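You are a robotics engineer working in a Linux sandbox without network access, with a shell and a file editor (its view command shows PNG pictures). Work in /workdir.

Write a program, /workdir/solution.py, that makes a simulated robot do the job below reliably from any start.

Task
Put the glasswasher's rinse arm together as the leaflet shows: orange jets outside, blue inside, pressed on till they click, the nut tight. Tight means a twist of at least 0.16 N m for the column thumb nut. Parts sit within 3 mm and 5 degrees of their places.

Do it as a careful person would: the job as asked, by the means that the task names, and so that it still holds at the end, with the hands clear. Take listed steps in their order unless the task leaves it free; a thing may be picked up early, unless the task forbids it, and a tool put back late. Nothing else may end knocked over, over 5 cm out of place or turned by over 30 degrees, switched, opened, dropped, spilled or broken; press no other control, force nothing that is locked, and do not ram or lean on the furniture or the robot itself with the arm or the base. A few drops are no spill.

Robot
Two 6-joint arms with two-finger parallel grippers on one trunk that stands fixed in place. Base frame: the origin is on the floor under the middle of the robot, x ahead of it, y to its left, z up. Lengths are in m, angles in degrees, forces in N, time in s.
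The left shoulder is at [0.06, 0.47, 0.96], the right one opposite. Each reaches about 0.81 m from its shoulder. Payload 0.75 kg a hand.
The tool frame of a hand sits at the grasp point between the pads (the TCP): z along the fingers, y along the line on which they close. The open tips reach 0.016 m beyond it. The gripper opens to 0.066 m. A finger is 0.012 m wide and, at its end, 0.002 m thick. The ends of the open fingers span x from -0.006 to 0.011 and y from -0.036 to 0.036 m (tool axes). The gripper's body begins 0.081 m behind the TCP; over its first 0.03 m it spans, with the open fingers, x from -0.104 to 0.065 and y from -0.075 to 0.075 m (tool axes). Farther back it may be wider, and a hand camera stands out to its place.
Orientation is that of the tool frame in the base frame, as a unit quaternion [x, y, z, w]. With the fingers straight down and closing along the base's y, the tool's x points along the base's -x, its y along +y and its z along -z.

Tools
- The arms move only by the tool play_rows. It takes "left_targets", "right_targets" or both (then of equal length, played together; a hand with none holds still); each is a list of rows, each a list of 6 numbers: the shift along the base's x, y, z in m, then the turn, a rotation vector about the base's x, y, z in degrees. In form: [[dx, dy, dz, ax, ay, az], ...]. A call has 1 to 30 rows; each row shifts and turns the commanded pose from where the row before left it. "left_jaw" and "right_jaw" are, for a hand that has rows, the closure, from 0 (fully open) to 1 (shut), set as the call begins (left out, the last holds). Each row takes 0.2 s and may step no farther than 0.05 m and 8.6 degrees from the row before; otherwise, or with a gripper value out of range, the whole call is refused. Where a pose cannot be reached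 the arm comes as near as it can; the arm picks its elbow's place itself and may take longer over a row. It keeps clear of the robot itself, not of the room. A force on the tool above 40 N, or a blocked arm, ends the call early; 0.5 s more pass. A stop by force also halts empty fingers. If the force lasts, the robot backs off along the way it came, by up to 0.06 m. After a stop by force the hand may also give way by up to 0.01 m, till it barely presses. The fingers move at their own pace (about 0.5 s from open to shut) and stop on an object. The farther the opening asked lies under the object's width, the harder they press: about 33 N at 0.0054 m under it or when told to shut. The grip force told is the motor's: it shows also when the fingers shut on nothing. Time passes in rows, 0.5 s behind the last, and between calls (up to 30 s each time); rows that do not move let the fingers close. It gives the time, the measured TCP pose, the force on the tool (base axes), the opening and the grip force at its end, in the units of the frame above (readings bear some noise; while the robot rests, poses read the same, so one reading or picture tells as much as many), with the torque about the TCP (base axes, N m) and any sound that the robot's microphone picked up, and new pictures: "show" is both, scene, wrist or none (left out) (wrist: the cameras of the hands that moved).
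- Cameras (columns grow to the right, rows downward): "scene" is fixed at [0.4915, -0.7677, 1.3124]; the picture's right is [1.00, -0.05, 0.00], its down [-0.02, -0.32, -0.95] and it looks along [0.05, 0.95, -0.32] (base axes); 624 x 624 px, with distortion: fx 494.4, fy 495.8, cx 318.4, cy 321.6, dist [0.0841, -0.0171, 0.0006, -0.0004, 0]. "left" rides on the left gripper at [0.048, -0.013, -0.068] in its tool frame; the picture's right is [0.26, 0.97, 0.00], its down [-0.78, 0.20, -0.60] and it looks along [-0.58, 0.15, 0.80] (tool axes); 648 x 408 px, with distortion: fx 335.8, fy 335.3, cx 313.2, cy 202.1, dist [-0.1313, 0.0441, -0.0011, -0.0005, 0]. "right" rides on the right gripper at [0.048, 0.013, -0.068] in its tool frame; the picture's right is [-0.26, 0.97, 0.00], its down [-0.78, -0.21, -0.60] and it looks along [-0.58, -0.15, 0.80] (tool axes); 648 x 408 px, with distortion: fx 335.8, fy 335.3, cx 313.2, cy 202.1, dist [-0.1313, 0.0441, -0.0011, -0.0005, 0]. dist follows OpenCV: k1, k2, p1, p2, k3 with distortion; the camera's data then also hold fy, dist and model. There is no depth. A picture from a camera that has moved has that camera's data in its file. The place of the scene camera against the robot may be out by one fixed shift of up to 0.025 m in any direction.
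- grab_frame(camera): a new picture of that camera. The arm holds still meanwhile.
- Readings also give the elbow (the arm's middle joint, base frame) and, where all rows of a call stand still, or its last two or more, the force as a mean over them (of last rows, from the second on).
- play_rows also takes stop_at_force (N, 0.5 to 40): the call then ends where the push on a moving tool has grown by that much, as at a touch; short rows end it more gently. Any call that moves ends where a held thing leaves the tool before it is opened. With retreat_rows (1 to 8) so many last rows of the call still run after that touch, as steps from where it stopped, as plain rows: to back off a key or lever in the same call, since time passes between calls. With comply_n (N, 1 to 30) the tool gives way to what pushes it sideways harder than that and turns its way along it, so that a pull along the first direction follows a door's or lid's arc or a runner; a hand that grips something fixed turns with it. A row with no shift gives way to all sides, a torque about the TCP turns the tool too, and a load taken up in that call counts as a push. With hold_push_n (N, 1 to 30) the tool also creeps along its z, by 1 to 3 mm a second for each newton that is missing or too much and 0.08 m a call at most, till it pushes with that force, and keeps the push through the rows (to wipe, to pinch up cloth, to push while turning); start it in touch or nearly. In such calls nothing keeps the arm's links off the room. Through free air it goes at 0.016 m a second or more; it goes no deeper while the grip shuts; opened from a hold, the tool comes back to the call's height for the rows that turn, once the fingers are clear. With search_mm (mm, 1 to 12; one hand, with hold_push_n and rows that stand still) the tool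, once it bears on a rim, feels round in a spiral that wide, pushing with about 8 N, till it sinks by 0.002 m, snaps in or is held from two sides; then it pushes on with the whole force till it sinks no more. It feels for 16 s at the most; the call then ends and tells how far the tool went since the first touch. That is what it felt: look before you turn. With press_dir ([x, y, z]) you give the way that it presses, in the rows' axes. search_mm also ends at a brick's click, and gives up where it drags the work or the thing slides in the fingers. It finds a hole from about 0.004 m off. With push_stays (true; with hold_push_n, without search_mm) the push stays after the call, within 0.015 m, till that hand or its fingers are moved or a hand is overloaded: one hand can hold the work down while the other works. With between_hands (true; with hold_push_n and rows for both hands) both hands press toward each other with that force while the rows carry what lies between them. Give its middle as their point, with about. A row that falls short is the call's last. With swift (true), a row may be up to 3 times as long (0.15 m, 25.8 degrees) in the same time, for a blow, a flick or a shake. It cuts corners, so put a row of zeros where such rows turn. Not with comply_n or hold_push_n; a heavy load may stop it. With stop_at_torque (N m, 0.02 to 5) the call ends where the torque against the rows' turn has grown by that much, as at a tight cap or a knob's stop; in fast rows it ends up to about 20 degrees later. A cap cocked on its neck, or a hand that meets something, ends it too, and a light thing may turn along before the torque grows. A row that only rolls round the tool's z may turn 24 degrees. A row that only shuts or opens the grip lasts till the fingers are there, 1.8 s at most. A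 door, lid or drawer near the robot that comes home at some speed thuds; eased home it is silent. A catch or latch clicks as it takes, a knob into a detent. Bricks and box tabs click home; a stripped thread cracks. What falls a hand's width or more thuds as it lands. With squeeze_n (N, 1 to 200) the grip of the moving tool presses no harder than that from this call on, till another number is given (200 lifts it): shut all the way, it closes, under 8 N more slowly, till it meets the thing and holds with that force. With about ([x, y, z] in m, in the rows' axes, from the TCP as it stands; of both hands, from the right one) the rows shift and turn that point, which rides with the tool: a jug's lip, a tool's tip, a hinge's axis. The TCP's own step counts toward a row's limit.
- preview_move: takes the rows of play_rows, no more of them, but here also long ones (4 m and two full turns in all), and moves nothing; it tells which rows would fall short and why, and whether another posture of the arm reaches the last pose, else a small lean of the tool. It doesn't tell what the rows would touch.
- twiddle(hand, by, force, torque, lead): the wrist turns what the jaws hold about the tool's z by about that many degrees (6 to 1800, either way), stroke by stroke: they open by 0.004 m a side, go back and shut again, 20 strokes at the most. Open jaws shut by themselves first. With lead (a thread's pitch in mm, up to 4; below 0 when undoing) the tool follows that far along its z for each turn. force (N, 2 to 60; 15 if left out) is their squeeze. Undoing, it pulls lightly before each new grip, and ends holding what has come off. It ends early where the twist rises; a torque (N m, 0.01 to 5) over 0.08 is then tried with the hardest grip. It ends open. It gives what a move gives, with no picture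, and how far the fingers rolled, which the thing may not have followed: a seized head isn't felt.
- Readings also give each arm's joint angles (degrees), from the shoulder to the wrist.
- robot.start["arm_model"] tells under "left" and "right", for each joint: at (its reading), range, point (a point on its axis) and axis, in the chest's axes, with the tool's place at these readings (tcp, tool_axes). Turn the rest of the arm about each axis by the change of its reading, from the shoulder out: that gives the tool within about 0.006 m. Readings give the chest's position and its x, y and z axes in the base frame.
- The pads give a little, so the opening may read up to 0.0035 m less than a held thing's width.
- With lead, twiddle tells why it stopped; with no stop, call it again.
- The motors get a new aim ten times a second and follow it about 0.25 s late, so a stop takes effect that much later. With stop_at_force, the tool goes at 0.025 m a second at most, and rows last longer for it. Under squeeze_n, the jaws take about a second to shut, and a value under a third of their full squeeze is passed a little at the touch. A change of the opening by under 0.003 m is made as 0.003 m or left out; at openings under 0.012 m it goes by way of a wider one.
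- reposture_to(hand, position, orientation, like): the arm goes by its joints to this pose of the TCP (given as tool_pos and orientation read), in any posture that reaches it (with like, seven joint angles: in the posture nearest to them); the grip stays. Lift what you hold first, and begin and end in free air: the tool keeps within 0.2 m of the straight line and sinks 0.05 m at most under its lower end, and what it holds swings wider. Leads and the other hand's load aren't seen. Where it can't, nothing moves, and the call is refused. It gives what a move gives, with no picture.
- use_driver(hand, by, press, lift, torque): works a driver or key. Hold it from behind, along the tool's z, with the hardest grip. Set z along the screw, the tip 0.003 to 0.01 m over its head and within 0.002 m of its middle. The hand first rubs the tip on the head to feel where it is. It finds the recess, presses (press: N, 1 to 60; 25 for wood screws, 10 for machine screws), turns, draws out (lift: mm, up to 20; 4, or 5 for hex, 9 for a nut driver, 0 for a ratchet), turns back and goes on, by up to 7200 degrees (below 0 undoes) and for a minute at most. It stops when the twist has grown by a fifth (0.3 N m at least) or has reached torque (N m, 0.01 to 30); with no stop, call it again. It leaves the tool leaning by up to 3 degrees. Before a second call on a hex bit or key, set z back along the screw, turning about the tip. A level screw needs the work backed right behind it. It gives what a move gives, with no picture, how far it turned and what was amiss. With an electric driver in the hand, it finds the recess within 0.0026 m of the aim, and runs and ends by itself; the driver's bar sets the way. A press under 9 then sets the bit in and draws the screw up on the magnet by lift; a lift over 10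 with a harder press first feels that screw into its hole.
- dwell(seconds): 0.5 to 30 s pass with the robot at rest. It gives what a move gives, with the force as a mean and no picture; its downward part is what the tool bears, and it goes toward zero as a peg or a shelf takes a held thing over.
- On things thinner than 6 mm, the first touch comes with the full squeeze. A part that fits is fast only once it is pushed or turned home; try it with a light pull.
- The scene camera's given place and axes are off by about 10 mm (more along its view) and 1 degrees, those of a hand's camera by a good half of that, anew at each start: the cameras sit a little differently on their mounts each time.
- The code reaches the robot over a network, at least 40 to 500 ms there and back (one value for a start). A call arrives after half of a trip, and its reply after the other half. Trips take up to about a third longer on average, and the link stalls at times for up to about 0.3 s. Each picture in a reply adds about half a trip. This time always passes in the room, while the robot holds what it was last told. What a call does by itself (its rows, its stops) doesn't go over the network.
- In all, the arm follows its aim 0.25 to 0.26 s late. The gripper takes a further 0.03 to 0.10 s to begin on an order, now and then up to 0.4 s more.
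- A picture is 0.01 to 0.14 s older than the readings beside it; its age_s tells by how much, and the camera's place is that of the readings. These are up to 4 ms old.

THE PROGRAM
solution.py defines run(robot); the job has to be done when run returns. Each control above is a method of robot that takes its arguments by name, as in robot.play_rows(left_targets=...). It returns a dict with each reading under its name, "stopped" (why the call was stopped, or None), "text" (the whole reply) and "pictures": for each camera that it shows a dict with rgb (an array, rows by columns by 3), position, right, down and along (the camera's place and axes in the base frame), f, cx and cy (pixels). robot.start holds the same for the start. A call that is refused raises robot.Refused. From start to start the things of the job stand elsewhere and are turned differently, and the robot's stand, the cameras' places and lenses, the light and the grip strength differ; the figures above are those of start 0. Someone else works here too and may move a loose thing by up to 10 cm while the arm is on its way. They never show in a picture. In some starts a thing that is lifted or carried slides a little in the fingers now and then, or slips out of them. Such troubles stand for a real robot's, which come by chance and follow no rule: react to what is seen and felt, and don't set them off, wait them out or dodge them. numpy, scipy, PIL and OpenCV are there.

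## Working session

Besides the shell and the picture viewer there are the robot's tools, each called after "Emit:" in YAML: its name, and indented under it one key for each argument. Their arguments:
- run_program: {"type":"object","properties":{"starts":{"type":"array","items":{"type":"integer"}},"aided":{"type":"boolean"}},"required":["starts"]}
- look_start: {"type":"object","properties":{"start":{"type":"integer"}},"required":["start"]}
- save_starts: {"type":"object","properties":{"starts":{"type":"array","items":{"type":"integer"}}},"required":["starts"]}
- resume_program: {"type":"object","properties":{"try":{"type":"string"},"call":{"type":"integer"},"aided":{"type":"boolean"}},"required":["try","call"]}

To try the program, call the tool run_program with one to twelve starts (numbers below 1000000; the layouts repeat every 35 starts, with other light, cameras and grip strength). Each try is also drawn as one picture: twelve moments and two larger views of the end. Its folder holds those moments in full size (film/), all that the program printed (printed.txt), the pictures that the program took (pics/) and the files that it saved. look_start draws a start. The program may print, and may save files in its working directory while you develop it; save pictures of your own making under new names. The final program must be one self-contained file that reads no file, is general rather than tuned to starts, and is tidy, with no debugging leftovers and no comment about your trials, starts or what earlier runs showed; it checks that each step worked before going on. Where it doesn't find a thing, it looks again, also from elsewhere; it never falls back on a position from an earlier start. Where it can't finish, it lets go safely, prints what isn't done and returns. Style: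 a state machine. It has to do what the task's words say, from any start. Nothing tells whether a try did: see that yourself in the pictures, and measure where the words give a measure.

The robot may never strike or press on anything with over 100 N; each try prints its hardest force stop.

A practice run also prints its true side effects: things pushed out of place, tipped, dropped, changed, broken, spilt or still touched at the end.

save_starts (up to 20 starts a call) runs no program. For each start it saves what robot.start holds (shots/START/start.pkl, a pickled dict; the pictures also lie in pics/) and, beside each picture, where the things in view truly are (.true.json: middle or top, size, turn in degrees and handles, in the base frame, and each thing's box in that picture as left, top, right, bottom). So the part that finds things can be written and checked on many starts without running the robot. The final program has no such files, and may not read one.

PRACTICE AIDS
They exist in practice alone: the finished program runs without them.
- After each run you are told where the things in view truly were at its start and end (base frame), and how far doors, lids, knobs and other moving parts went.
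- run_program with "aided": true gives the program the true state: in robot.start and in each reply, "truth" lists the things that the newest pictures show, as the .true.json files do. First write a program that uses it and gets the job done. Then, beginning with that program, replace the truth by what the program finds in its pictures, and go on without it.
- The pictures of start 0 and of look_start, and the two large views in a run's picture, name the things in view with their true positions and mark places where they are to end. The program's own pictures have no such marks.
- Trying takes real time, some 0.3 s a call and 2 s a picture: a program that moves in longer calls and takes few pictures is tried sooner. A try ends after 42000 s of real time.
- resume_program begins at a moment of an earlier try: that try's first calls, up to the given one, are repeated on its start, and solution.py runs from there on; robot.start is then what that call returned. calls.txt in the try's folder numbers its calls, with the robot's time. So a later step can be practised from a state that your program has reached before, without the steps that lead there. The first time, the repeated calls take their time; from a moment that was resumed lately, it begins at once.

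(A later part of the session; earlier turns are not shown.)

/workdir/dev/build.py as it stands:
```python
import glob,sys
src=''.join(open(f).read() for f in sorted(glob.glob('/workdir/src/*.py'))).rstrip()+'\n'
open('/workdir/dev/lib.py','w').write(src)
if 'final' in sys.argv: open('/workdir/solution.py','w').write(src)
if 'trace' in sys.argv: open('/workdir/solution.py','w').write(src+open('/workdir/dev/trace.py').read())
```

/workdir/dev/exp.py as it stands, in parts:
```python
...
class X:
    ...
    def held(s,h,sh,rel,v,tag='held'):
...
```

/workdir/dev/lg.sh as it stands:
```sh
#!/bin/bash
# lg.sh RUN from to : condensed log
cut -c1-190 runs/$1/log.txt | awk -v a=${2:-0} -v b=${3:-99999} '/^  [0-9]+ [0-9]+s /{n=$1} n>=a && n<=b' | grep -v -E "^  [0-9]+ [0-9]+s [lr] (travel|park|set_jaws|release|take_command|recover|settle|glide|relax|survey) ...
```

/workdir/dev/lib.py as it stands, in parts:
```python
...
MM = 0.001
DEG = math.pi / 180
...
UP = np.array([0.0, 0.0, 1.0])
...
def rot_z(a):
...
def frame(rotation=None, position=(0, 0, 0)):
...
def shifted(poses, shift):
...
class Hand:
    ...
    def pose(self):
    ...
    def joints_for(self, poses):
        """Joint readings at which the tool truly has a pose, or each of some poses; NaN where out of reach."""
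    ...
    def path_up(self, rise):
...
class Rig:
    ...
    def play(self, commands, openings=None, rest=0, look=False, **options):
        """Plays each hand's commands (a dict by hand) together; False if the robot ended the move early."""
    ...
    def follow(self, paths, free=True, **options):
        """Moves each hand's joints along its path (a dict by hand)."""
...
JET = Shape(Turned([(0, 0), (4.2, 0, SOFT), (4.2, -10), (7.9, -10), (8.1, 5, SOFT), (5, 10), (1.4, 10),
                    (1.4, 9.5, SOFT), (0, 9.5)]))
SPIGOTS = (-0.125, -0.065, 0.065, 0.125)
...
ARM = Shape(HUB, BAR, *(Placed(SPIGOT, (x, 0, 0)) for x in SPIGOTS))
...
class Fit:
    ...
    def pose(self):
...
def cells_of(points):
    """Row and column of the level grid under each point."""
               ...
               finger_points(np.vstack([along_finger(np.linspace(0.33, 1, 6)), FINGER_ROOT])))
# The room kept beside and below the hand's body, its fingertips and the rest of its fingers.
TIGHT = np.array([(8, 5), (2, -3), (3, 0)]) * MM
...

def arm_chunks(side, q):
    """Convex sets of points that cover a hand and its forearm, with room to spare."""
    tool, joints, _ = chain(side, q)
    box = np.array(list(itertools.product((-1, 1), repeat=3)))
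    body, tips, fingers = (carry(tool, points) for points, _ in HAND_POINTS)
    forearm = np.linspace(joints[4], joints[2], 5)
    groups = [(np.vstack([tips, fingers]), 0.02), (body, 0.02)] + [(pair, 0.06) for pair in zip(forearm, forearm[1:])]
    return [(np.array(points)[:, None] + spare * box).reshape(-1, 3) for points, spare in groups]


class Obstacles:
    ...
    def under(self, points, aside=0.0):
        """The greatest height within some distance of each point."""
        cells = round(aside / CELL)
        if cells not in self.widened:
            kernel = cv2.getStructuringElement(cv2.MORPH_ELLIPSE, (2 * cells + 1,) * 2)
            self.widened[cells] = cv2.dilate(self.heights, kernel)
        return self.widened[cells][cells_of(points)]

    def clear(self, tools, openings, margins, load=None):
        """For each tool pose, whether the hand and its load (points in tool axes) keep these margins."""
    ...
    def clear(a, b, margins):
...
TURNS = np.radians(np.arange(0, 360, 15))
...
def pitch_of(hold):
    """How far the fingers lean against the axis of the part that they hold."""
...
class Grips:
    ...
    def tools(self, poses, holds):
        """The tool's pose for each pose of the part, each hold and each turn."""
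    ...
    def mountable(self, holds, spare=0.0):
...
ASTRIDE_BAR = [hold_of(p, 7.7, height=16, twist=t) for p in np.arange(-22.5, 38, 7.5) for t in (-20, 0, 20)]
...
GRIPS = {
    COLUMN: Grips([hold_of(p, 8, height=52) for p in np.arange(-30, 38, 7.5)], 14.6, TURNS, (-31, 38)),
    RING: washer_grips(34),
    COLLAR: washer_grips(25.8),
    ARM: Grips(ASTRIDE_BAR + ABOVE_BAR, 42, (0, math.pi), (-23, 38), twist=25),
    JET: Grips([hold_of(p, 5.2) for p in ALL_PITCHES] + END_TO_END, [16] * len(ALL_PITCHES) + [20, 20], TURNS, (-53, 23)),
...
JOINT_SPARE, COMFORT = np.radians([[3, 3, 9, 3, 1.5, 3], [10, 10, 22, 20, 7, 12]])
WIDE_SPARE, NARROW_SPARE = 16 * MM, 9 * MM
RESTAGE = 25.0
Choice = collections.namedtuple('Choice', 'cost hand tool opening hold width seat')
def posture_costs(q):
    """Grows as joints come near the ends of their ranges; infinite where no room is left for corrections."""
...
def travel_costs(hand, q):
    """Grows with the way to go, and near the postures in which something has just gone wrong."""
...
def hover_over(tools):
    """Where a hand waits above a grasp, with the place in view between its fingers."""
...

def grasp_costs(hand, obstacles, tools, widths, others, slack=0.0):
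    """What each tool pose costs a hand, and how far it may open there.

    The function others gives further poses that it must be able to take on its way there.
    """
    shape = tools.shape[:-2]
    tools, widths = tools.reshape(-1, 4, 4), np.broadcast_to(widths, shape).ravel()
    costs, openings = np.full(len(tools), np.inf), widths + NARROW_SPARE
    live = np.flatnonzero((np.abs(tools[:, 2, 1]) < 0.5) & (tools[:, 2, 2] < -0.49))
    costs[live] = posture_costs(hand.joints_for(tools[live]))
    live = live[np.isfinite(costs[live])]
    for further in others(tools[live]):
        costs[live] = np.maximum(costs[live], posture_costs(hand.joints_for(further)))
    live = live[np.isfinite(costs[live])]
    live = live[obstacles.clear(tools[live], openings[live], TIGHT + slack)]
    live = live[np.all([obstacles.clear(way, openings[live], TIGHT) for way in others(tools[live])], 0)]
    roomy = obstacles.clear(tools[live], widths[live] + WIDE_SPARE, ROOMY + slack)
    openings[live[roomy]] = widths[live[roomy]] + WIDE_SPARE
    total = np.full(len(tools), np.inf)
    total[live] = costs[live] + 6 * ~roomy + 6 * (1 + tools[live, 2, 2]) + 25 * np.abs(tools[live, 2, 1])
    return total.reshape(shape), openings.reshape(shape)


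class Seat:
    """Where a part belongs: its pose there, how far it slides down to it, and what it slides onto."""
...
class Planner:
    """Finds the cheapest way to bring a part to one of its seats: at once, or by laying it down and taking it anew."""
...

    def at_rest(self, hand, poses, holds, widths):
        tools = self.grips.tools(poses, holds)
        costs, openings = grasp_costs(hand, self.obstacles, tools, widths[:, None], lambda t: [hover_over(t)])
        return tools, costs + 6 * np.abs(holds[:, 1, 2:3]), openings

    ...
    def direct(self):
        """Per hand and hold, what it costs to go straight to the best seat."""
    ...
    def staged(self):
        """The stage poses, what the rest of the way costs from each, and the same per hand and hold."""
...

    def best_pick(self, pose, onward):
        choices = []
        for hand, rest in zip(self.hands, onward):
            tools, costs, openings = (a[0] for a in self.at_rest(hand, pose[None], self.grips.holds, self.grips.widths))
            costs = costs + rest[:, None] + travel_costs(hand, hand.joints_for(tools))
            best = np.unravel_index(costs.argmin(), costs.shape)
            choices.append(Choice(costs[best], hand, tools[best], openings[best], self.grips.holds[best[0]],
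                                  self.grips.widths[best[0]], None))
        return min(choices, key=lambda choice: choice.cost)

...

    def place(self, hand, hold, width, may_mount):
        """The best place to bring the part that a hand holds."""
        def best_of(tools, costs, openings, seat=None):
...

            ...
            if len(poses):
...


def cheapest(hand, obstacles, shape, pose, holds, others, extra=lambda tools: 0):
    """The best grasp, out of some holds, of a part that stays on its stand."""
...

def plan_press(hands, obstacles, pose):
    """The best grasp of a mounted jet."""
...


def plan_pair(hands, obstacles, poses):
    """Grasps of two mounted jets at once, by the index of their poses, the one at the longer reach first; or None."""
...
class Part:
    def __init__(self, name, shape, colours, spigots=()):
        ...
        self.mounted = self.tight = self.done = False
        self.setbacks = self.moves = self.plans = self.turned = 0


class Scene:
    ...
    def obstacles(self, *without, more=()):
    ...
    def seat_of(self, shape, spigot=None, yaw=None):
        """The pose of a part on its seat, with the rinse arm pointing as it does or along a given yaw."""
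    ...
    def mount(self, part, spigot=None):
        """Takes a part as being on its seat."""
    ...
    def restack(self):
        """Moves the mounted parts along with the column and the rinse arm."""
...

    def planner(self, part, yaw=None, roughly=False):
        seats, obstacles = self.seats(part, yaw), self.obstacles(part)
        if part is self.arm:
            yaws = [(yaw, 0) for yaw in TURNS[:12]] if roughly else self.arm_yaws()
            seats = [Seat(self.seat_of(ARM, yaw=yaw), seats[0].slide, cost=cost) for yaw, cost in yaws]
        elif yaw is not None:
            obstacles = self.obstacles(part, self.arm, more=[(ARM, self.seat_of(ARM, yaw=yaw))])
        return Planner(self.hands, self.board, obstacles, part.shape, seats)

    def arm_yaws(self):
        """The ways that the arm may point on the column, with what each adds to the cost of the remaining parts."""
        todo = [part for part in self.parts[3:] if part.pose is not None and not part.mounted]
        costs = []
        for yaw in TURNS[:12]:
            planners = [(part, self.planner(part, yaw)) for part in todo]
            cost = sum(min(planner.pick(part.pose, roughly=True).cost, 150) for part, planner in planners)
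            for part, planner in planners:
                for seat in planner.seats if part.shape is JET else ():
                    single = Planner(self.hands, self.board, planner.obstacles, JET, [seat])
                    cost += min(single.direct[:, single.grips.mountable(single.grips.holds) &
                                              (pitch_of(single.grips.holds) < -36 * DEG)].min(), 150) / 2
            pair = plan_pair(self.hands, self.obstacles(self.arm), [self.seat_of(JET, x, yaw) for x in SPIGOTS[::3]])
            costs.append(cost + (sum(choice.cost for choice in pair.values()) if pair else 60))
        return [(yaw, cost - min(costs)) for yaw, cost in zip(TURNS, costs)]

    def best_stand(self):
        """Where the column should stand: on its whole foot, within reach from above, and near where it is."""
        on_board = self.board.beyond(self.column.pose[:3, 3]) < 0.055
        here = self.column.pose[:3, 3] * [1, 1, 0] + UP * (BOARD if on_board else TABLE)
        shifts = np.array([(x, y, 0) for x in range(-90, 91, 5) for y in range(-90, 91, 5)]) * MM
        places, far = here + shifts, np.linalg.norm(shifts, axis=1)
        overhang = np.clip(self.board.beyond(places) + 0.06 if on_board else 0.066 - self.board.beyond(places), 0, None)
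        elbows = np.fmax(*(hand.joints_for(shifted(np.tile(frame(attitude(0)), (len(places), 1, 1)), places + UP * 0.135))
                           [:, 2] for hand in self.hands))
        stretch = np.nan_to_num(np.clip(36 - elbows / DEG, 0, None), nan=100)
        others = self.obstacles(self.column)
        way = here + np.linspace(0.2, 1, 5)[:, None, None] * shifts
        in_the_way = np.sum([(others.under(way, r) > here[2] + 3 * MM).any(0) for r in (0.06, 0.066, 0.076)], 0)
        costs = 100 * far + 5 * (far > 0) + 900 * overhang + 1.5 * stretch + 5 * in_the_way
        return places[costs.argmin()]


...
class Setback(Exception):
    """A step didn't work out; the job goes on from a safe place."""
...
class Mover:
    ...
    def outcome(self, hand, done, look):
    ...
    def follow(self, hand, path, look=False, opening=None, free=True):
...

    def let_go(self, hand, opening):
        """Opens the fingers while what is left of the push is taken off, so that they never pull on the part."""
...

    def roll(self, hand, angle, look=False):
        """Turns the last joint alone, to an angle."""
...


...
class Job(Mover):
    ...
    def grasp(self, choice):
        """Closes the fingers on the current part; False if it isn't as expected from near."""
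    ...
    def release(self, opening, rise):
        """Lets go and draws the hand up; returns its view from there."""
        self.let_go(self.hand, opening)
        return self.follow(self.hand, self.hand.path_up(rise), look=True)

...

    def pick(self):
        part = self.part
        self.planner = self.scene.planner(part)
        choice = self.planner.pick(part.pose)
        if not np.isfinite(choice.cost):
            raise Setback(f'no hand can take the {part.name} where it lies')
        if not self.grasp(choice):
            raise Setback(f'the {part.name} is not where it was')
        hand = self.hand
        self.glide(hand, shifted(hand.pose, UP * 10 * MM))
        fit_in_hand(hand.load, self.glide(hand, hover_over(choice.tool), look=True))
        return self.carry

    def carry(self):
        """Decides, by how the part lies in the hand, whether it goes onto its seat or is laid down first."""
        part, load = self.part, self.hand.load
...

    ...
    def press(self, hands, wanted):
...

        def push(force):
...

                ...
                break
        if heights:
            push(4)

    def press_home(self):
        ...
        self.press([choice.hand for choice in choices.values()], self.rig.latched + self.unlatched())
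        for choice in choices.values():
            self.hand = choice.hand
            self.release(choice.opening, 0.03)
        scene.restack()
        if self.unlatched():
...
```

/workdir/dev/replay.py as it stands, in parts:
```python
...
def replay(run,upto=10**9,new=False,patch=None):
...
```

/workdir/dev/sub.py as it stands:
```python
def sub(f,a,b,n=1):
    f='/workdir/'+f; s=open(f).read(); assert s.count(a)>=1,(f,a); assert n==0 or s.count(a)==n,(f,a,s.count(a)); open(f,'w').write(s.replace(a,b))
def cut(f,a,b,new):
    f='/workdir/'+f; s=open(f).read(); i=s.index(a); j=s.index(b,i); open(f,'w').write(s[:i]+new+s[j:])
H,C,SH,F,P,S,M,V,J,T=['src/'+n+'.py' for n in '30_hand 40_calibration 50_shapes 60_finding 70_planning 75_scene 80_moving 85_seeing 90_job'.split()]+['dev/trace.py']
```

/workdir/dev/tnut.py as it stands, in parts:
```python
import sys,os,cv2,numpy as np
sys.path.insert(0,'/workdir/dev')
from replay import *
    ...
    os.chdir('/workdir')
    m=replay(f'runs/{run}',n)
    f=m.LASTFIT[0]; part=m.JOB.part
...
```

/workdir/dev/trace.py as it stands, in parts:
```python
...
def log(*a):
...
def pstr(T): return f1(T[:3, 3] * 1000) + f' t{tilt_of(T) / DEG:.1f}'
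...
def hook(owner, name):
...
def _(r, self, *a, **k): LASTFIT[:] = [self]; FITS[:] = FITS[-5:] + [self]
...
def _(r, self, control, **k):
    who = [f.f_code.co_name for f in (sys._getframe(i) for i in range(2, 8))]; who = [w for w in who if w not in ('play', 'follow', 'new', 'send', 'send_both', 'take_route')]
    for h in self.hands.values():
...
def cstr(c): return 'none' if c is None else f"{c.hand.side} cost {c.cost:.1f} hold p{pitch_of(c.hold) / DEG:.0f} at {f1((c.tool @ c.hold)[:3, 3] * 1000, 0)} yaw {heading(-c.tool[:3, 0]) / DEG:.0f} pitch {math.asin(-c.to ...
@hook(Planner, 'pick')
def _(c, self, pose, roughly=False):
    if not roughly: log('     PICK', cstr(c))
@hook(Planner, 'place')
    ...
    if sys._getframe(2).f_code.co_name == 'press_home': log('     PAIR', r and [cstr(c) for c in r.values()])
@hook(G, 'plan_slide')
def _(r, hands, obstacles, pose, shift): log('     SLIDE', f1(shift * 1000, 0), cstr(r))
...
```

```bash
cd /workdir && dev/lg.sh 024_start360 196 206 | cut -c1-150; grep -n "SETBACK" -B3 runs/024_start384/log.txt | head -5 | cut -c1-120;  grep -n "SETBACK" -B5 runs/024_start373/log.txt | head -5| cut -c1-120
```

```text
     settled [-1.7 -0.0 -4.1]
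  199 412s l push      r3 [491.9 223.8 996.3] F[1 -1 11] w14.0   
  199 412s r push      r3 [316.3 42.8 998.3] F[3 5 10] w14.8   
  200 413s l push      r3 [491.8 224.4 995.6] F[-3 1 14] w14.0   
  200 413s r push      r3 [316.7 42.3 998.4] F[1 1 12] w14.8   
  201 414s l push      r3 [491.6 224.6 994.9] F[7 -4 22] w14.0   
  201 414s r push      r3 [317.0 42.1 998.5] F[7 14 22] w14.4   
  202 416s l push      r3 [491.6 224.7 993.4] F[6 -3 25] w14.0  snap, snap 
  202 416s r push      r3 [317.4 41.8 997.1] F[6 11 22] w14.4  snap, snap 
  203 417s l push      r3 [491.3 224.4 994.3] F[-2 0 4] w14.0  pop 
  203 417s r push      r3 [317.3 41.9 997.6] F[-7 -15 -5] w14.4  pop 
  204 418s r let_go    r3 [318.3 41.2 997.6] F[2 6 4] w32.4   
  206 421s l let_go    r3 [491.9 224.0 995.9] F[-15 7 -5] w32.0   
234-     find blue jet True [525.8 -212.7 907.8] t90.0 h-150 s0.75 c0.88   TRUE [525 -217 908] y-151 t90
235-== pick blue jet t=260 cpu=66
236-     PICK left cost inf hold p-172 at [526 -213 908] yaw 30 pitch 83 open 25 q[nan nan nan nan nan nan] seat None
237:!! SETBACK no hand can take the blue jet where it lies
--
263-== look_closely orange jet t=267 cpu=61
264-  132 270s l travel    r12 [472.3 146.3 995.7] F[-12 13 -4] w65.5   
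265-     find orange jet True [494.3 175.9 920.1] t90.0 h-138 s0.70 c0.83   TRUE [493 178 920] y132 t90
266-== pick orange jet t=270 cpu=62
267-     PICK left cost inf hold p-172 at [494 176 920] yaw 42 pitch 83 open 25 q[nan nan nan nan nan nan] seat None
```

```bash
cd /workdir/dev && cat > tfail.py <<'E'
import sys,os,cv2,numpy as np
sys.path.insert(0,'/workdir/dev')
from replay import *
run,n=sys.argv[1],int(sys.argv[2]); os.chdir('/workdir')
m=replay(f'runs/{run}',n)
job=m.JOB; sc=job.scene; part=job.part
pickle.dump(dict(errors=[h.errors for h in job.hands],q=[h.q for h in job.hands],board=sc.board.pose,ground=sc.ground,yaw=sc.yaw,parts=[(p.pose,p.spigot,p.mounted,p.done) for p in sc.parts],k=sc.parts.index(part),start=job.rig.robot.start),open(f'/workdir/data/state_{run}.pkl','wb'))
H=sc.obstacles(part).heights
im=cv2.applyColorMap(np.clip((H-0.9)/0.12*255,0,255).astype(np.uint8),cv2.COLORMAP_TURBO)
i,j=m.cells_of(part.pose[:3,3]); cv2.circle(im,(int(j),int(i)),4,(255,255,255),1)
cv2.imwrite(f'/workdir/dev/h_{run}.png',cv2.resize(im[30:330,110:560][::-1,::-1],None,fx=1.5,fy=1.5,interpolation=0))
pl=sc.planner(part); g=pl.grips
print(m.pstr(part.pose), 'direct', np.isfinite(pl.direct).sum(1))
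for hand in job.hands:
    t=g.tools(part.pose[None],g.holds)[0].reshape(-1,4,4); w=np.broadcast_to(g.widths[:,None],(len(g.holds),len(g.alike))).ravel()
    a=(np.abs(t[:,2,1])<0.5)&(t[:,2,2]<-0.49); b=a&np.isfinite(m.posture_costs(hand.joints_for(t))); c=b&np.isfinite(m.posture_costs(hand.joints_for(m.hover_over(t))))
    print(hand.side,a.sum(),b.sum(),c.sum())
    if c.any():
        for k in range(3):
            mg=np.full((3,2),-1.0); mg[:,0]=0; mg[k]=m.TIGHT[k]; print('  group',k,pl.obstacles.clear(t[c],w[c]+m.NARROW_SPARE,mg).sum())
        d=pl.obstacles.clear(t[c],w[c]+m.NARROW_SPARE,m.TIGHT); print('  all',d.sum(), np.round(m.pitch_of(g.holds)[np.flatnonzero(c)[d]//len(g.alike)]/m.DEG), pl.obstacles.clear(m.hover_over(t[c][d]),w[c][d]+m.NARROW_SPARE,m.TIGHT).sum() if d.any() else '')
    print('  onward',np.round(m.pitch_of(g.holds)/m.DEG)[np.isfinite(pl.staged[2][job.hands.index(hand)])])
E
grep -B1 "find blue jet True .525.8" ../runs/024_start384/log.txt | head -1; (timeout 500 python tfail.py 024_start373 132 | grep -v Setback) & N=$(grep -B1 "find blue jet True .525.8" ../runs/024_start384/log.txt | head -1 | awk '{print $1}'); timeout 500 python tfail.py 024_start384 $N > /tmp/o384; wait; echo; cat /tmp/o384; python -c "
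import cv2,numpy as np
cv2.imwrite('m.png',np.hstack([cv2.imread(f'h_024_start{s}.png') for s in (373,384)]))"
```

```text
  128 260s r travel    r14 [518.5 -213.7 984.7] F[-16 -8 -4] w66.0   
[494.3 175.9 920.1] t90.0 direct [11  0]
left 142 104 89
  group 0 9
  group 1 47
  group 2 5
  all 0 [] 
  onward [-135. -128. -120. -112. -105.  -98.  -90.  -82.  -75.  -68.  -60.  -52.
  -45.  -38.  -30.  -23.  -15.   -7.   -0.    7.   15.   23.   30.   38.
   45.   52.   60.   68.   75.   82.   90.   98.  105.  112.  120.  128.
  135.  142.  150. -180. -180.]
right 142 0 0
  onward [-135. -128. -120. -112. -105.  -98.  -90.  -82.  -75.  -68.  -60.  -52.
  -45.  -38.  -30.  -23.  -15.   -7.   -0.    7.   15.   23.   30.   38.
   45.   52.   60.   68.   75.   82.   90.   98.  105.  112.  120.  128.
  135.  142.  150. -180. -180.]

Setback: no hand can take the blue jet where it lies.
[525.8 -212.7 907.8] t90.0 direct [9 0]
left 142 0 0
  onward [-135. -128. -120. -112. -105.  -98.  -90.  -82.  -75.  -68.  -60.  -52.
  -45.  -38.  -30.  -23.  -15.   -7.   -0.    7.   15.   23.   30.   38.
   45.   52.   60.   68.   75.   82.   90.   98.  105.  112.  120.  128.
  135.  142.  150. -180. -180.]
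right 142 71 64
  group 0 47
  group 1 2
  group 2 34
  all 0 [] 
  onward [-135. -128. -120. -112. -105.  -98.  -90.  -82.  -75.  -68.  -60.  -52.
  -45.  -38.  -30.  -23.  -15.   -7.   -0.    7.   15.   23.   30.   38.
   45.   52.   60.   68.   75.   82.   90.   98.  105.  112.  120.  128.
  135.  142.  150. -180. -180.]
```

View /workdir/dev/m.png

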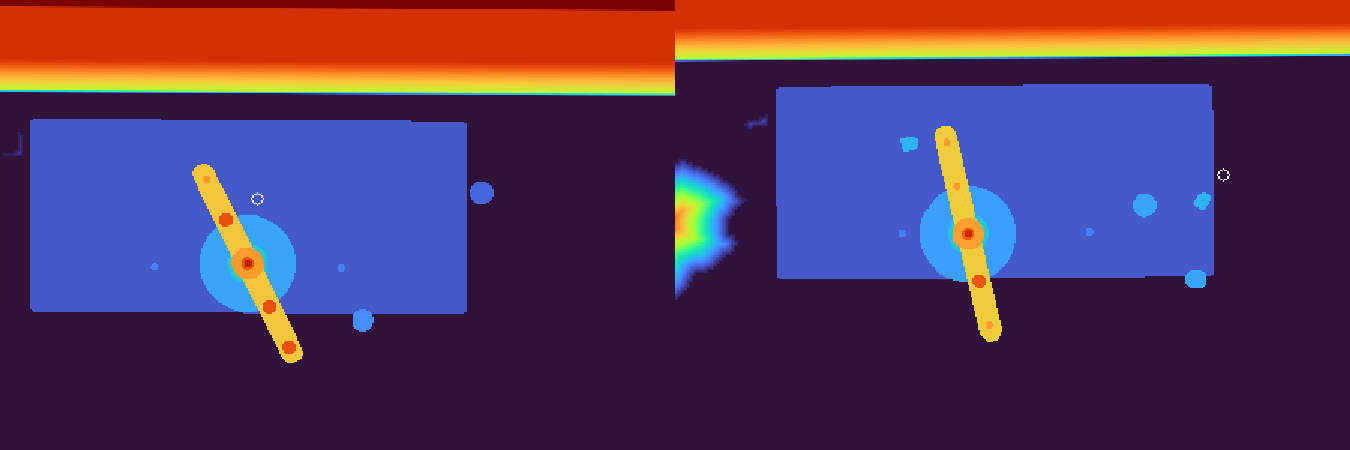

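```bash
cd /workdir/dev && cat > e1.py <<'E'
from sub import *
cut(P,"# The room kept beside and below","def arm_chunks",'''# Margins are kept beside and below the hand's body, its fingertips and the rest of its fingers. Those below zero
# let the sloping fingers graze what they pass. Spare is how much wider than a part the fingers open.
TRANSIT = np.array([(22, 15), (14, 12), (14, 12)]) * MM
Room = collections.namedtuple('Room', 'spare margins')
ROOMY = Room(16 * MM, np.array([(16, 12), (4, -2), (6, 3)]) * MM)
TIGHT = Room(9 * MM, np.array([(8, 5), (2, -3), (3, 0)]) * MM)
SNUG = Room(6 * MM, np.array([(6, 4), (0, -3), (0, 0)]) * MM)
GRAZING = Room(5 * MM, np.array([(6, 4), (-2, -3), (0, 0)]) * MM)
WEDGING = Room(5 * MM, np.array([(6, 4), (-6, -4), (-4, 0)]) * MM)
# Pairs of the least room that a grasp must have and the room that it should have, from the usual to the last resort.
ROOMS = [(TIGHT, ROOMY), (GRAZING, SNUG), (WEDGING, GRAZING)]


''')
sub(P,'''        """The greatest height within some distance of each point."""''','''        """The greatest height within some distance of each point; the least, if that distance is below zero."""''')
sub(P,"""(2 * cells + 1,) * 2)
            self.widened[cells] = cv2.dilate(self.heights, kernel)""","""(2 * abs(cells) + 1,) * 2)
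            self.widened[cells] = (cv2.erode if cells < 0 else cv2.dilate)(self.heights, kernel)""")
sub(P,"WIDE_SPARE, NARROW_SPARE = 16 * MM, 9 * MM\n","")
sub(P,"def grasp_costs(hand, obstacles, tools, widths, others, slack=0.0):","def grasp_costs(hand, obstacles, tools, widths, others, slack=0.0, rooms=ROOMS[0]):")
sub(P,"    shape = tools.shape[:-2]\n","    shape, (least, ample) = tools.shape[:-2], rooms\n")
sub(P,"widths + NARROW_SPARE","widths + least.spare")
sub(P,"openings[live], TIGHT + slack)","openings[live], least.margins + slack)")
sub(P,"openings[live], TIGHT) for","openings[live], least.margins) for")
sub(P,"widths[live] + WIDE_SPARE, ROOMY + slack","widths[live] + ample.spare, ample.margins + slack")
sub(P,"widths[live[roomy]] + WIDE_SPARE","widths[live[roomy]] + ample.spare")
sub(P,"""    def at_rest(self, hand, poses, holds, widths):
        tools = self.grips.tools(poses, holds)
        costs, openings = grasp_costs(hand, self.obstacles, tools, widths[:, None], lambda t: [hover_over(t)])
""","""    def at_rest(self, hand, poses, holds, widths, rooms=ROOMS[0]):
        tools = self.grips.tools(poses, holds)
        costs, openings = grasp_costs(hand, self.obstacles, tools, widths[:, None], lambda t: [hover_over(t)], 0, rooms)
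""")
cut(P,"    def best_pick(","    def place(",'''    def best_pick(self, pose, onward, rooms):
        choices, holds, widths = [], self.grips.holds, self.grips.widths
        for hand, rest in zip(self.hands, onward):
            tools, costs, openings = (a[0] for a in self.at_rest(hand, pose[None], holds, widths, rooms))
            costs = costs + rest[:, None] + travel_costs(hand, hand.joints_for(tools))
            best = np.unravel_index(costs.argmin(), costs.shape)
            choices.append(Choice(costs[best], hand, tools[best], openings[best], holds[best[0]], widths[best[0]], None))
        return min(choices, key=lambda choice: choice.cost)

    def pick(self, pose, roughly=False, rooms=ROOMS[0]):
        """The best grasp of the part where it lies. Roughly: taking it that laying it down would always help."""
        hoped = self.best_pick(pose, np.minimum(self.direct, self.direct.min() + RESTAGE + 8), rooms)
        if roughly or not np.isfinite(hoped.cost) or self.best_pick(pose, self.direct, rooms).cost <= hoped.cost:
            return hoped
        return self.best_pick(pose, self.staged[2], rooms)

''')
sub(P,"def plan_press(",'''def swung(tools, pivot, angle):
    """The poses, turned about the upright line through a point."""
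    return frame(rot_z(angle), pivot - rot_z(angle) @ pivot) @ tools


def plan_turn(hands, obstacles, pose, angle):
    """The grasp of its hub by which the mounted rinse arm is best turned through an angle."""
    def arc(tools):
        return [swung(tools, pose[:3, 3], share * angle) for share in np.linspace(0, 1, 7)]

    def leaps(hand, tools):
        steps = np.abs(np.diff([hand.joints_for(way) for way in arc(tools)], axis=0)).max((0, -1))
        return np.where(steps < 50 * DEG, 3 * steps, np.inf)

    holds = np.array([hold for hold in ASTRIDE_BAR if pitch_of(hold) < 25 * DEG])
    choices = [cheapest(hand, obstacles, ARM, pose, holds,
                        lambda tools: [hover_over(tools), *arc(tools), shifted(arc(tools)[-1], 0.045 * UP)],
                        functools.partial(leaps, hand)) for hand in hands]
    return min(choices, key=lambda choice: choice.cost)


def plan_press(''')
cut(S,"    def planner(self","    def best_stand(",'''    def planner(self, part, yaw=None, roughly=False):
        """The planner for a part as things are; with a yaw, as they will be by its turn if the arm points that way."""
        seats, obstacles = self.seats(part, yaw), self.obstacles(part)
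        if part is self.arm:
            costs = np.zeros(12) if roughly else self.yaw_costs(TURNS[:12])
            seats = [Seat(self.seat_of(ARM, yaw=yaw), seats[0].slide, cost=cost) for yaw, cost in zip(TURNS, costs)]
        elif yaw is not None:
            earlier = [other for other in self.parts[2:self.parts.index(part)] if other.name != part.name]
            jets = sum(self.jets(), [])
            spigots = {jet.spigot for jet in jets}.union(*(other.spigots for other in earlier))
            more = [(ARM, self.seat_of(ARM, yaw=yaw))] + [(JET, self.seat_of(JET, x, yaw)) for x in spigots]
            obstacles = self.obstacles(part, *earlier, *jets, more=more)
        return Planner(self.hands, self.board, obstacles, part.shape, seats)

    def yaw_costs(self, yaws):
        """For a full round of ways that the arm may point, what each adds to the cost of the remaining parts."""
        todo = [part for part in self.parts[3:] if part.pose is not None and not part.mounted]
        jets, bare = [part for part in todo if part.shape is JET], self.obstacles(self.arm, *sum(self.jets(), []))
        holds = GRIPS[JET].holds
        leaning = GRIPS[JET].mountable(holds) & (pitch_of(holds) < -36 * DEG)
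        costs = np.zeros(len(yaws))
        for k, yaw in enumerate(yaws):
            for part in todo:
                planner = self.planner(part, yaw)
                costs[k] += min(planner.pick(part.pose, roughly=True).cost, 150)
                for seat in planner.seats if part in jets else ():
                    single = Planner(self.hands, self.board, planner.obstacles, JET, [seat])
                    costs[k] += min(single.direct[:, leaning].min(), 150) / 2
            if jets:
                pair = plan_pair(self.hands, bare, [self.seat_of(JET, x, yaw) for x in SPIGOTS[::3]])
                costs[k] += sum(choice.cost for choice in pair.values()) if pair else 60
        costs += 0.15 * (np.roll(costs, 1) + np.roll(costs, -1))
        return costs - costs.min()

    def best_turn(self, part, rooms):
        """The angle and the grasp by which to turn the mounted arm so that a part can be taken; None if none helps."""
        angles = TURNS - math.pi
        helps = [np.isfinite(self.planner(part, self.yaw + a).pick(part.pose, True, rooms).cost) for a in angles]
        if not any(helps):
            return None
        costs = self.yaw_costs(self.yaw + angles) + 5 * np.abs(angles) + 30 * (2 - np.roll(helps, 1) - np.roll(helps, -1))
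        bare = self.obstacles(self.arm, *sum(self.jets(), []))
        for k in np.argsort(costs):
            if helps[k] and abs(angles[k]) > DEG:
                choice = plan_turn(self.hands, bare, self.arm.pose, angles[k])
                if np.isfinite(choice.cost):
                    return angles[k], choice
        return None

''')
cut(J,"    def pick(self):","        if not self.grasp(choice):\n            raise Setback(f'the {part.name} is not where it was')",'''    def pick(self):
        """Takes the part up. If it is hemmed in, the rinse arm is turned aside, or the fingers make do with less room."""
        part, scene = self.part, self.scene
        self.planner = scene.planner(part)
        for rooms in ROOMS:
            choice = self.planner.pick(part.pose, rooms=rooms)
            if np.isfinite(choice.cost):
                break
            turn = scene.arm.mounted and part.turns < 3 and scene.best_turn(part, rooms)
            if turn:
                part.turns += 1
                return functools.partial(self.turn_arm, *turn)
        else:
            raise Setback(f'no hand can take the {part.name} where it lies')
''')
sub(J,"    def carry(self):",'''    def turn_arm(self, angle, choice):
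        scene, hand = self.scene, choice.hand
        self.part, scene.arm.done = scene.arm, False
        if not self.grasp(choice):
            raise Setback('the rinse arm is not where it was')
        scene.mount(scene.arm)
        steps = np.linspace(0, angle, math.ceil(abs(angle) / (5 * DEG)) + 1)[1:]
        path = hand.joints_for(np.array([swung(hand.pose, scene.arm.pose[:3, 3], step) for step in steps]))
        if not np.abs(np.diff([hand.q, *path], axis=0)).max() < 20 * DEG:
            raise Setback('the rinse arm cannot be turned that far')
        self.follow(hand, list(path), free=False)
        scene.yaw += angle
        scene.restack()
        return functools.partial(self.verify, self.release(choice.opening, 0.045))

    def carry(self):''')
sub(S,"self.setbacks = self.moves = self.plans = self.turned = 0","self.setbacks = self.moves = self.plans = self.turns = self.screwed = 0")
for f in (S,J): sub(f,".turned",".screwed",0)
sub(J,"        if heights:\n            push(4)\n","        if len(heights) > 1:\n            push(9)\n")
cut(M,"    def let_go(","    def roll(",'''    def let_go(self, openings):
        """Opens some hands while what is left of their push is taken off, so that they never pull on what they held."""
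        for hand in openings:
            hand.load = None
        done = self.rig.play({hand: [hand.q + hand.middle] for hand in openings}, openings, rest=2, squeeze_n=200)
        for hand in openings:
            self.outcome(hand, done, False)

''')
sub(J,"self.let_go(self.hand, opening)","self.let_go({self.hand: opening})")
sub(J,"""        for choice in choices.values():
            self.hand = choice.hand
            self.release(choice.opening, 0.03)
""","""        self.let_go({choice.hand: choice.opening for choice in choices.values()})
        for choice in choices.values():
            self.hand = choice.hand
            self.follow(self.hand, self.hand.path_up(0.03))
""")
sub(T,"def _(c, self, pose, roughly=False):\n    if not roughly: log('     PICK', cstr(c))","def _(c, self, pose, roughly=False, rooms=ROOMS[0]):\n    if not roughly: log('     PICK', cstr(c), 'room', [r is rooms for r in ROOMS].index(True))")
sub(T,"@hook(G, 'plan_slide')","@hook(Scene, 'best_turn')\ndef _(r, self, part, rooms): log('     TURN', r and (round(r[0] / DEG), cstr(r[1])))\n@hook(G, 'plan_slide')")
sub(T,"'send_both', 'take_route')","'send_both', 'take_route', 'push')")
E
python e1.py && cd .. && python dev/build.py trace && cat dev/ds.py | head -40; cat dev/tplan.py; grep -n "NARROW_SPARE\|WIDE_SPARE\|arm_yaws" -r src dev/*.py | grep -v lib.py
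```

```text
"""datasets: calibrated surveys"""
from ov import *
class R: pass
def raw(run,n=8):
    L=load(f'{run}/log.pkl'); r=R(); r.start=L[0][2]; rig=Rig(r); H=list(rig.hands.values()); V=[]
    for name,kw,rep,dt in L[1:]:
        if len(V)>=2*n: break
        if rep.get('pictures') and len(rep['pictures'])>=2:
            for h in H: h.read(rep); v=View(h,rep['pictures'][h.side]); v.truth=rep.get('truth'); V.append(v)
    return rig,H,V,L
def survey(s):
    d=pickle.load(open(f'/workdir/data/s{s}.pkl','rb')); rig,H,V,L=raw(d['run'])
    for h,e in zip(H,d['errors']): h.set_errors(e)
    for v in V: v.locate()
    return rig,H,V,L
def starts(): return sorted(int(f.split('/s')[-1][:-4]) for f in glob.glob('/workdir/data/s*.pkl'))
def truth_of(V):
    T={}
    for v in V:
        for t in v.truth or []:
            J=T.setdefault(t['name'],[])
            if 'centre' in t: J[:]=[j for j in J if np.linalg.norm(np.subtract(j['centre'],t['centre']))>0.012]+[t]
    return T
if __name__=='__main__':
    for run in sys.argv[1:]:
        s=int(run.split('start')[-1])
        if os.path.exists(f'/workdir/data/s{s}.pkl'): continue
        try:
            if load(f'{run}/log.pkl')[0][2]['clock']>0: continue
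            rig,H,V,L=raw(run)
            if len(V)<16: continue
            t=time.time(); o=calibrate(H,V); print(run,o,round(time.time()-t,1),flush=True)
            pickle.dump(dict(run=os.path.abspath(run),errors=[h.errors for h in H]),open(f'/workdir/data/s{s}.pkl','wb'))
        except Exception as e: print(run,'ERR',e)
from ds import *
def scene_of(st):
    d=pickle.load(open(f'/workdir/data/s{st}.pkl','rb')); f=open(d['run']+'/log.pkl','rb'); r=R(); r.start=pickle.load(f)[2]; rig=Rig(r); H=list(rig.hands.values())
    for h,e in zip(H,d['errors']): h.set_errors(e)
    b,found=pickle.load(open(f'/workdir/data/found{st}.pk','rb')); sc=Scene(H,Board(b)); sc.lay_ground(np.load(f'/workdir/data/clut{st}.npy').astype(np.float32))
    order=[0,2,1,4,5,6,7,3,8]
    for p,k in zip(sc.parts,order): p.pose=found[k][2]
    for h in H: h.q=h.joints_for(P([0.3,0.47*(1 if h.side=='left' else -1),1.157],0,0))
    return sc,H
def desc(c): return f"{c.hand.side[0].upper()}{pitch_of(c.hold)/DEG:.0f}{'e' if abs(c.hold[1,2])>.5 else ''}{'T' if abs(c.hold[1,0])>.6 and c.width>0.04 else ''}{'n' if c.opening-c.width<0.012 else ''}"
def simulate(st):
    sc,H=scene_of(st); o=[]; t0=time.time(); col=sc.column
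    to=sc.best_stand(); d=np.linalg.norm((to-col.pose[:3,3])[:2]); o.append(f"drag {d*1000:.0f} in{-sc.board.beyond(to)*1000:.0f}"); nre=0; bad=0
    if d>0.012: c=plan_slide(H,sc.obstacles(col),col.pose,(to-col.pose[:3,3])*[1,1,0]); o.append(f'sl{desc(c)}({c.cost:.0f})')
    col.pose=frame(None,to)
    for part in sc.parts[1:]:
        if part.shape not in (ARM,): part.pose=frame(lying(tilt_of(part.pose),heading(part.pose[:3,2])),part.pose[:3,3])
        s=part.name.split()[0 if part.shape is JET else -1][:4]+':'
        pl=sc.planner(part)
        for k in range(5):
            c=pl.pick(part.pose)
            if not np.isfinite(c.cost): s+='!!NOPICK'; bad+=1; break
            s+=desc(c)+(f'({c.cost:.0f})' if k==0 else ''); h=c.hand; q0=h.q
            g=h.joints_for(hover_over(c.tool))
            if find_route(h,g,sc.obstacles(),c.opening) is None: s+='!!noroute'
            h.q=g; hold=inverse(c.tool)@part.pose
            if pl.grips.flips and hold[2,2]>0: hold=hold@FLIP
            p=pl.place(h,hold,c.width,bool(pl.grips.mountable(hold,0.02)))
            if p is None or not np.isfinite(p.cost): s+='!!NOPLACE'; bad+=1; break
            g=h.joints_for(p.seat.lookout(h,p.tool,part.shape) if p.seat else hover_over(p.tool))
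            if find_route(h,g,pl.obstacles,c.width,carry(hold,part.shape.skin[::9])) is None: s+='!!noroute2'
            part.pose=p.tool@hold; h.q=g
            if p.seat:
                sc.mount(part,p.seat.spigot)
                if part.shape is ARM: s+=f'@{heading(part.pose[:3,0])/DEG%180:.0f}'
                break
            s+=f'>[{part.pose[0,3]*100:.0f},{part.pose[1,3]*100:.0f}]'; nre+=1
        if not part.mounted:
            seat=sc.seats(part)[0]; part.pose=seat.pose; sc.mount(part,seat.spigot)
        if part in (sc.parts[4],sc.parts[6]):
            jets=[j for j in sc.parts if j.name==part.name]; cs=plan_pair(H,sc.obstacles(*jets),[j.pose for j in jets])
            s+=' PAIR:'+('!!NONE' if cs is None else ''.join(f'{desc(c)}({c.cost:.0f})' for c in cs.values()))
            if cs:
                a,b=cs.values(); b.hand.q=b.hand.joints_for(PARKS[b.hand.side])
                if find_route(b.hand,b.hand.joints_for(hover_over(b.tool)),sc.obstacles().with_arm(a.hand.side,a.hand.joints_for(a.tool)),0.05) is None: s+='!!noroute3'
        o.append(s)
    print(st,f'{time.time()-t0:.0f}s re{nre}',' '.join(o),flush=True)
if __name__=='__main__':
    for st in map(int,sys.argv[1:]) if sys.argv[1:] else [s for s in starts() if s not in (38,73,108,143,178,46)]: simulate(st)
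dev/e1.py:20:sub(P,"WIDE_SPARE, NARROW_SPARE = 16 * MM, 9 * MM\n","")
dev/e1.py:23:sub(P,"widths + NARROW_SPARE","widths + least.spare")
dev/e1.py:26:sub(P,"widths[live] + WIDE_SPARE, ROOMY + slack","widths[live] + ample.spare, ample.margins + slack")
dev/e1.py:27:sub(P,"widths[live[roomy]] + WIDE_SPARE","widths[live[roomy]] + ample.spare")
dev/tfail.py:20:            mg=np.full((3,2),-1.0); mg[:,0]=0; mg[k]=m.TIGHT[k]; print('  group',k,pl.obstacles.clear(t[c],w[c]+m.NARROW_SPARE,mg).sum())
dev/tfail.py:21:        d=pl.obstacles.clear(t[c],w[c]+m.NARROW_SPARE,m.TIGHT); print('  all',d.sum(), np.round(m.pitch_of(g.holds)[np.flatnonzero(c)[d]//len(g.alike)]/m.DEG), pl.obstacles.clear(m.hover_over(t[c][d]),w[c][d]+m.NARROW_SPARE,m.TIGHT).sum() if d.any() else '')
```

```bash
cd /workdir && ls && wc -l src/*
```

```text
ck
data
dev
pics
runs
shots
solution.py
src
src_020
src_021
src_023
start0
    16 src/00_head.py
   155 src/10_geometry.py
   123 src/20_camera.py
   199 src/30_hand.py
   182 src/40_calibration.py
   237 src/50_shapes.py
   191 src/60_finding.py
   412 src/70_planning.py
   152 src/75_scene.py
   168 src/80_moving.py
   150 src/85_seeing.py
   573 src/90_job.py
  2558 total
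```

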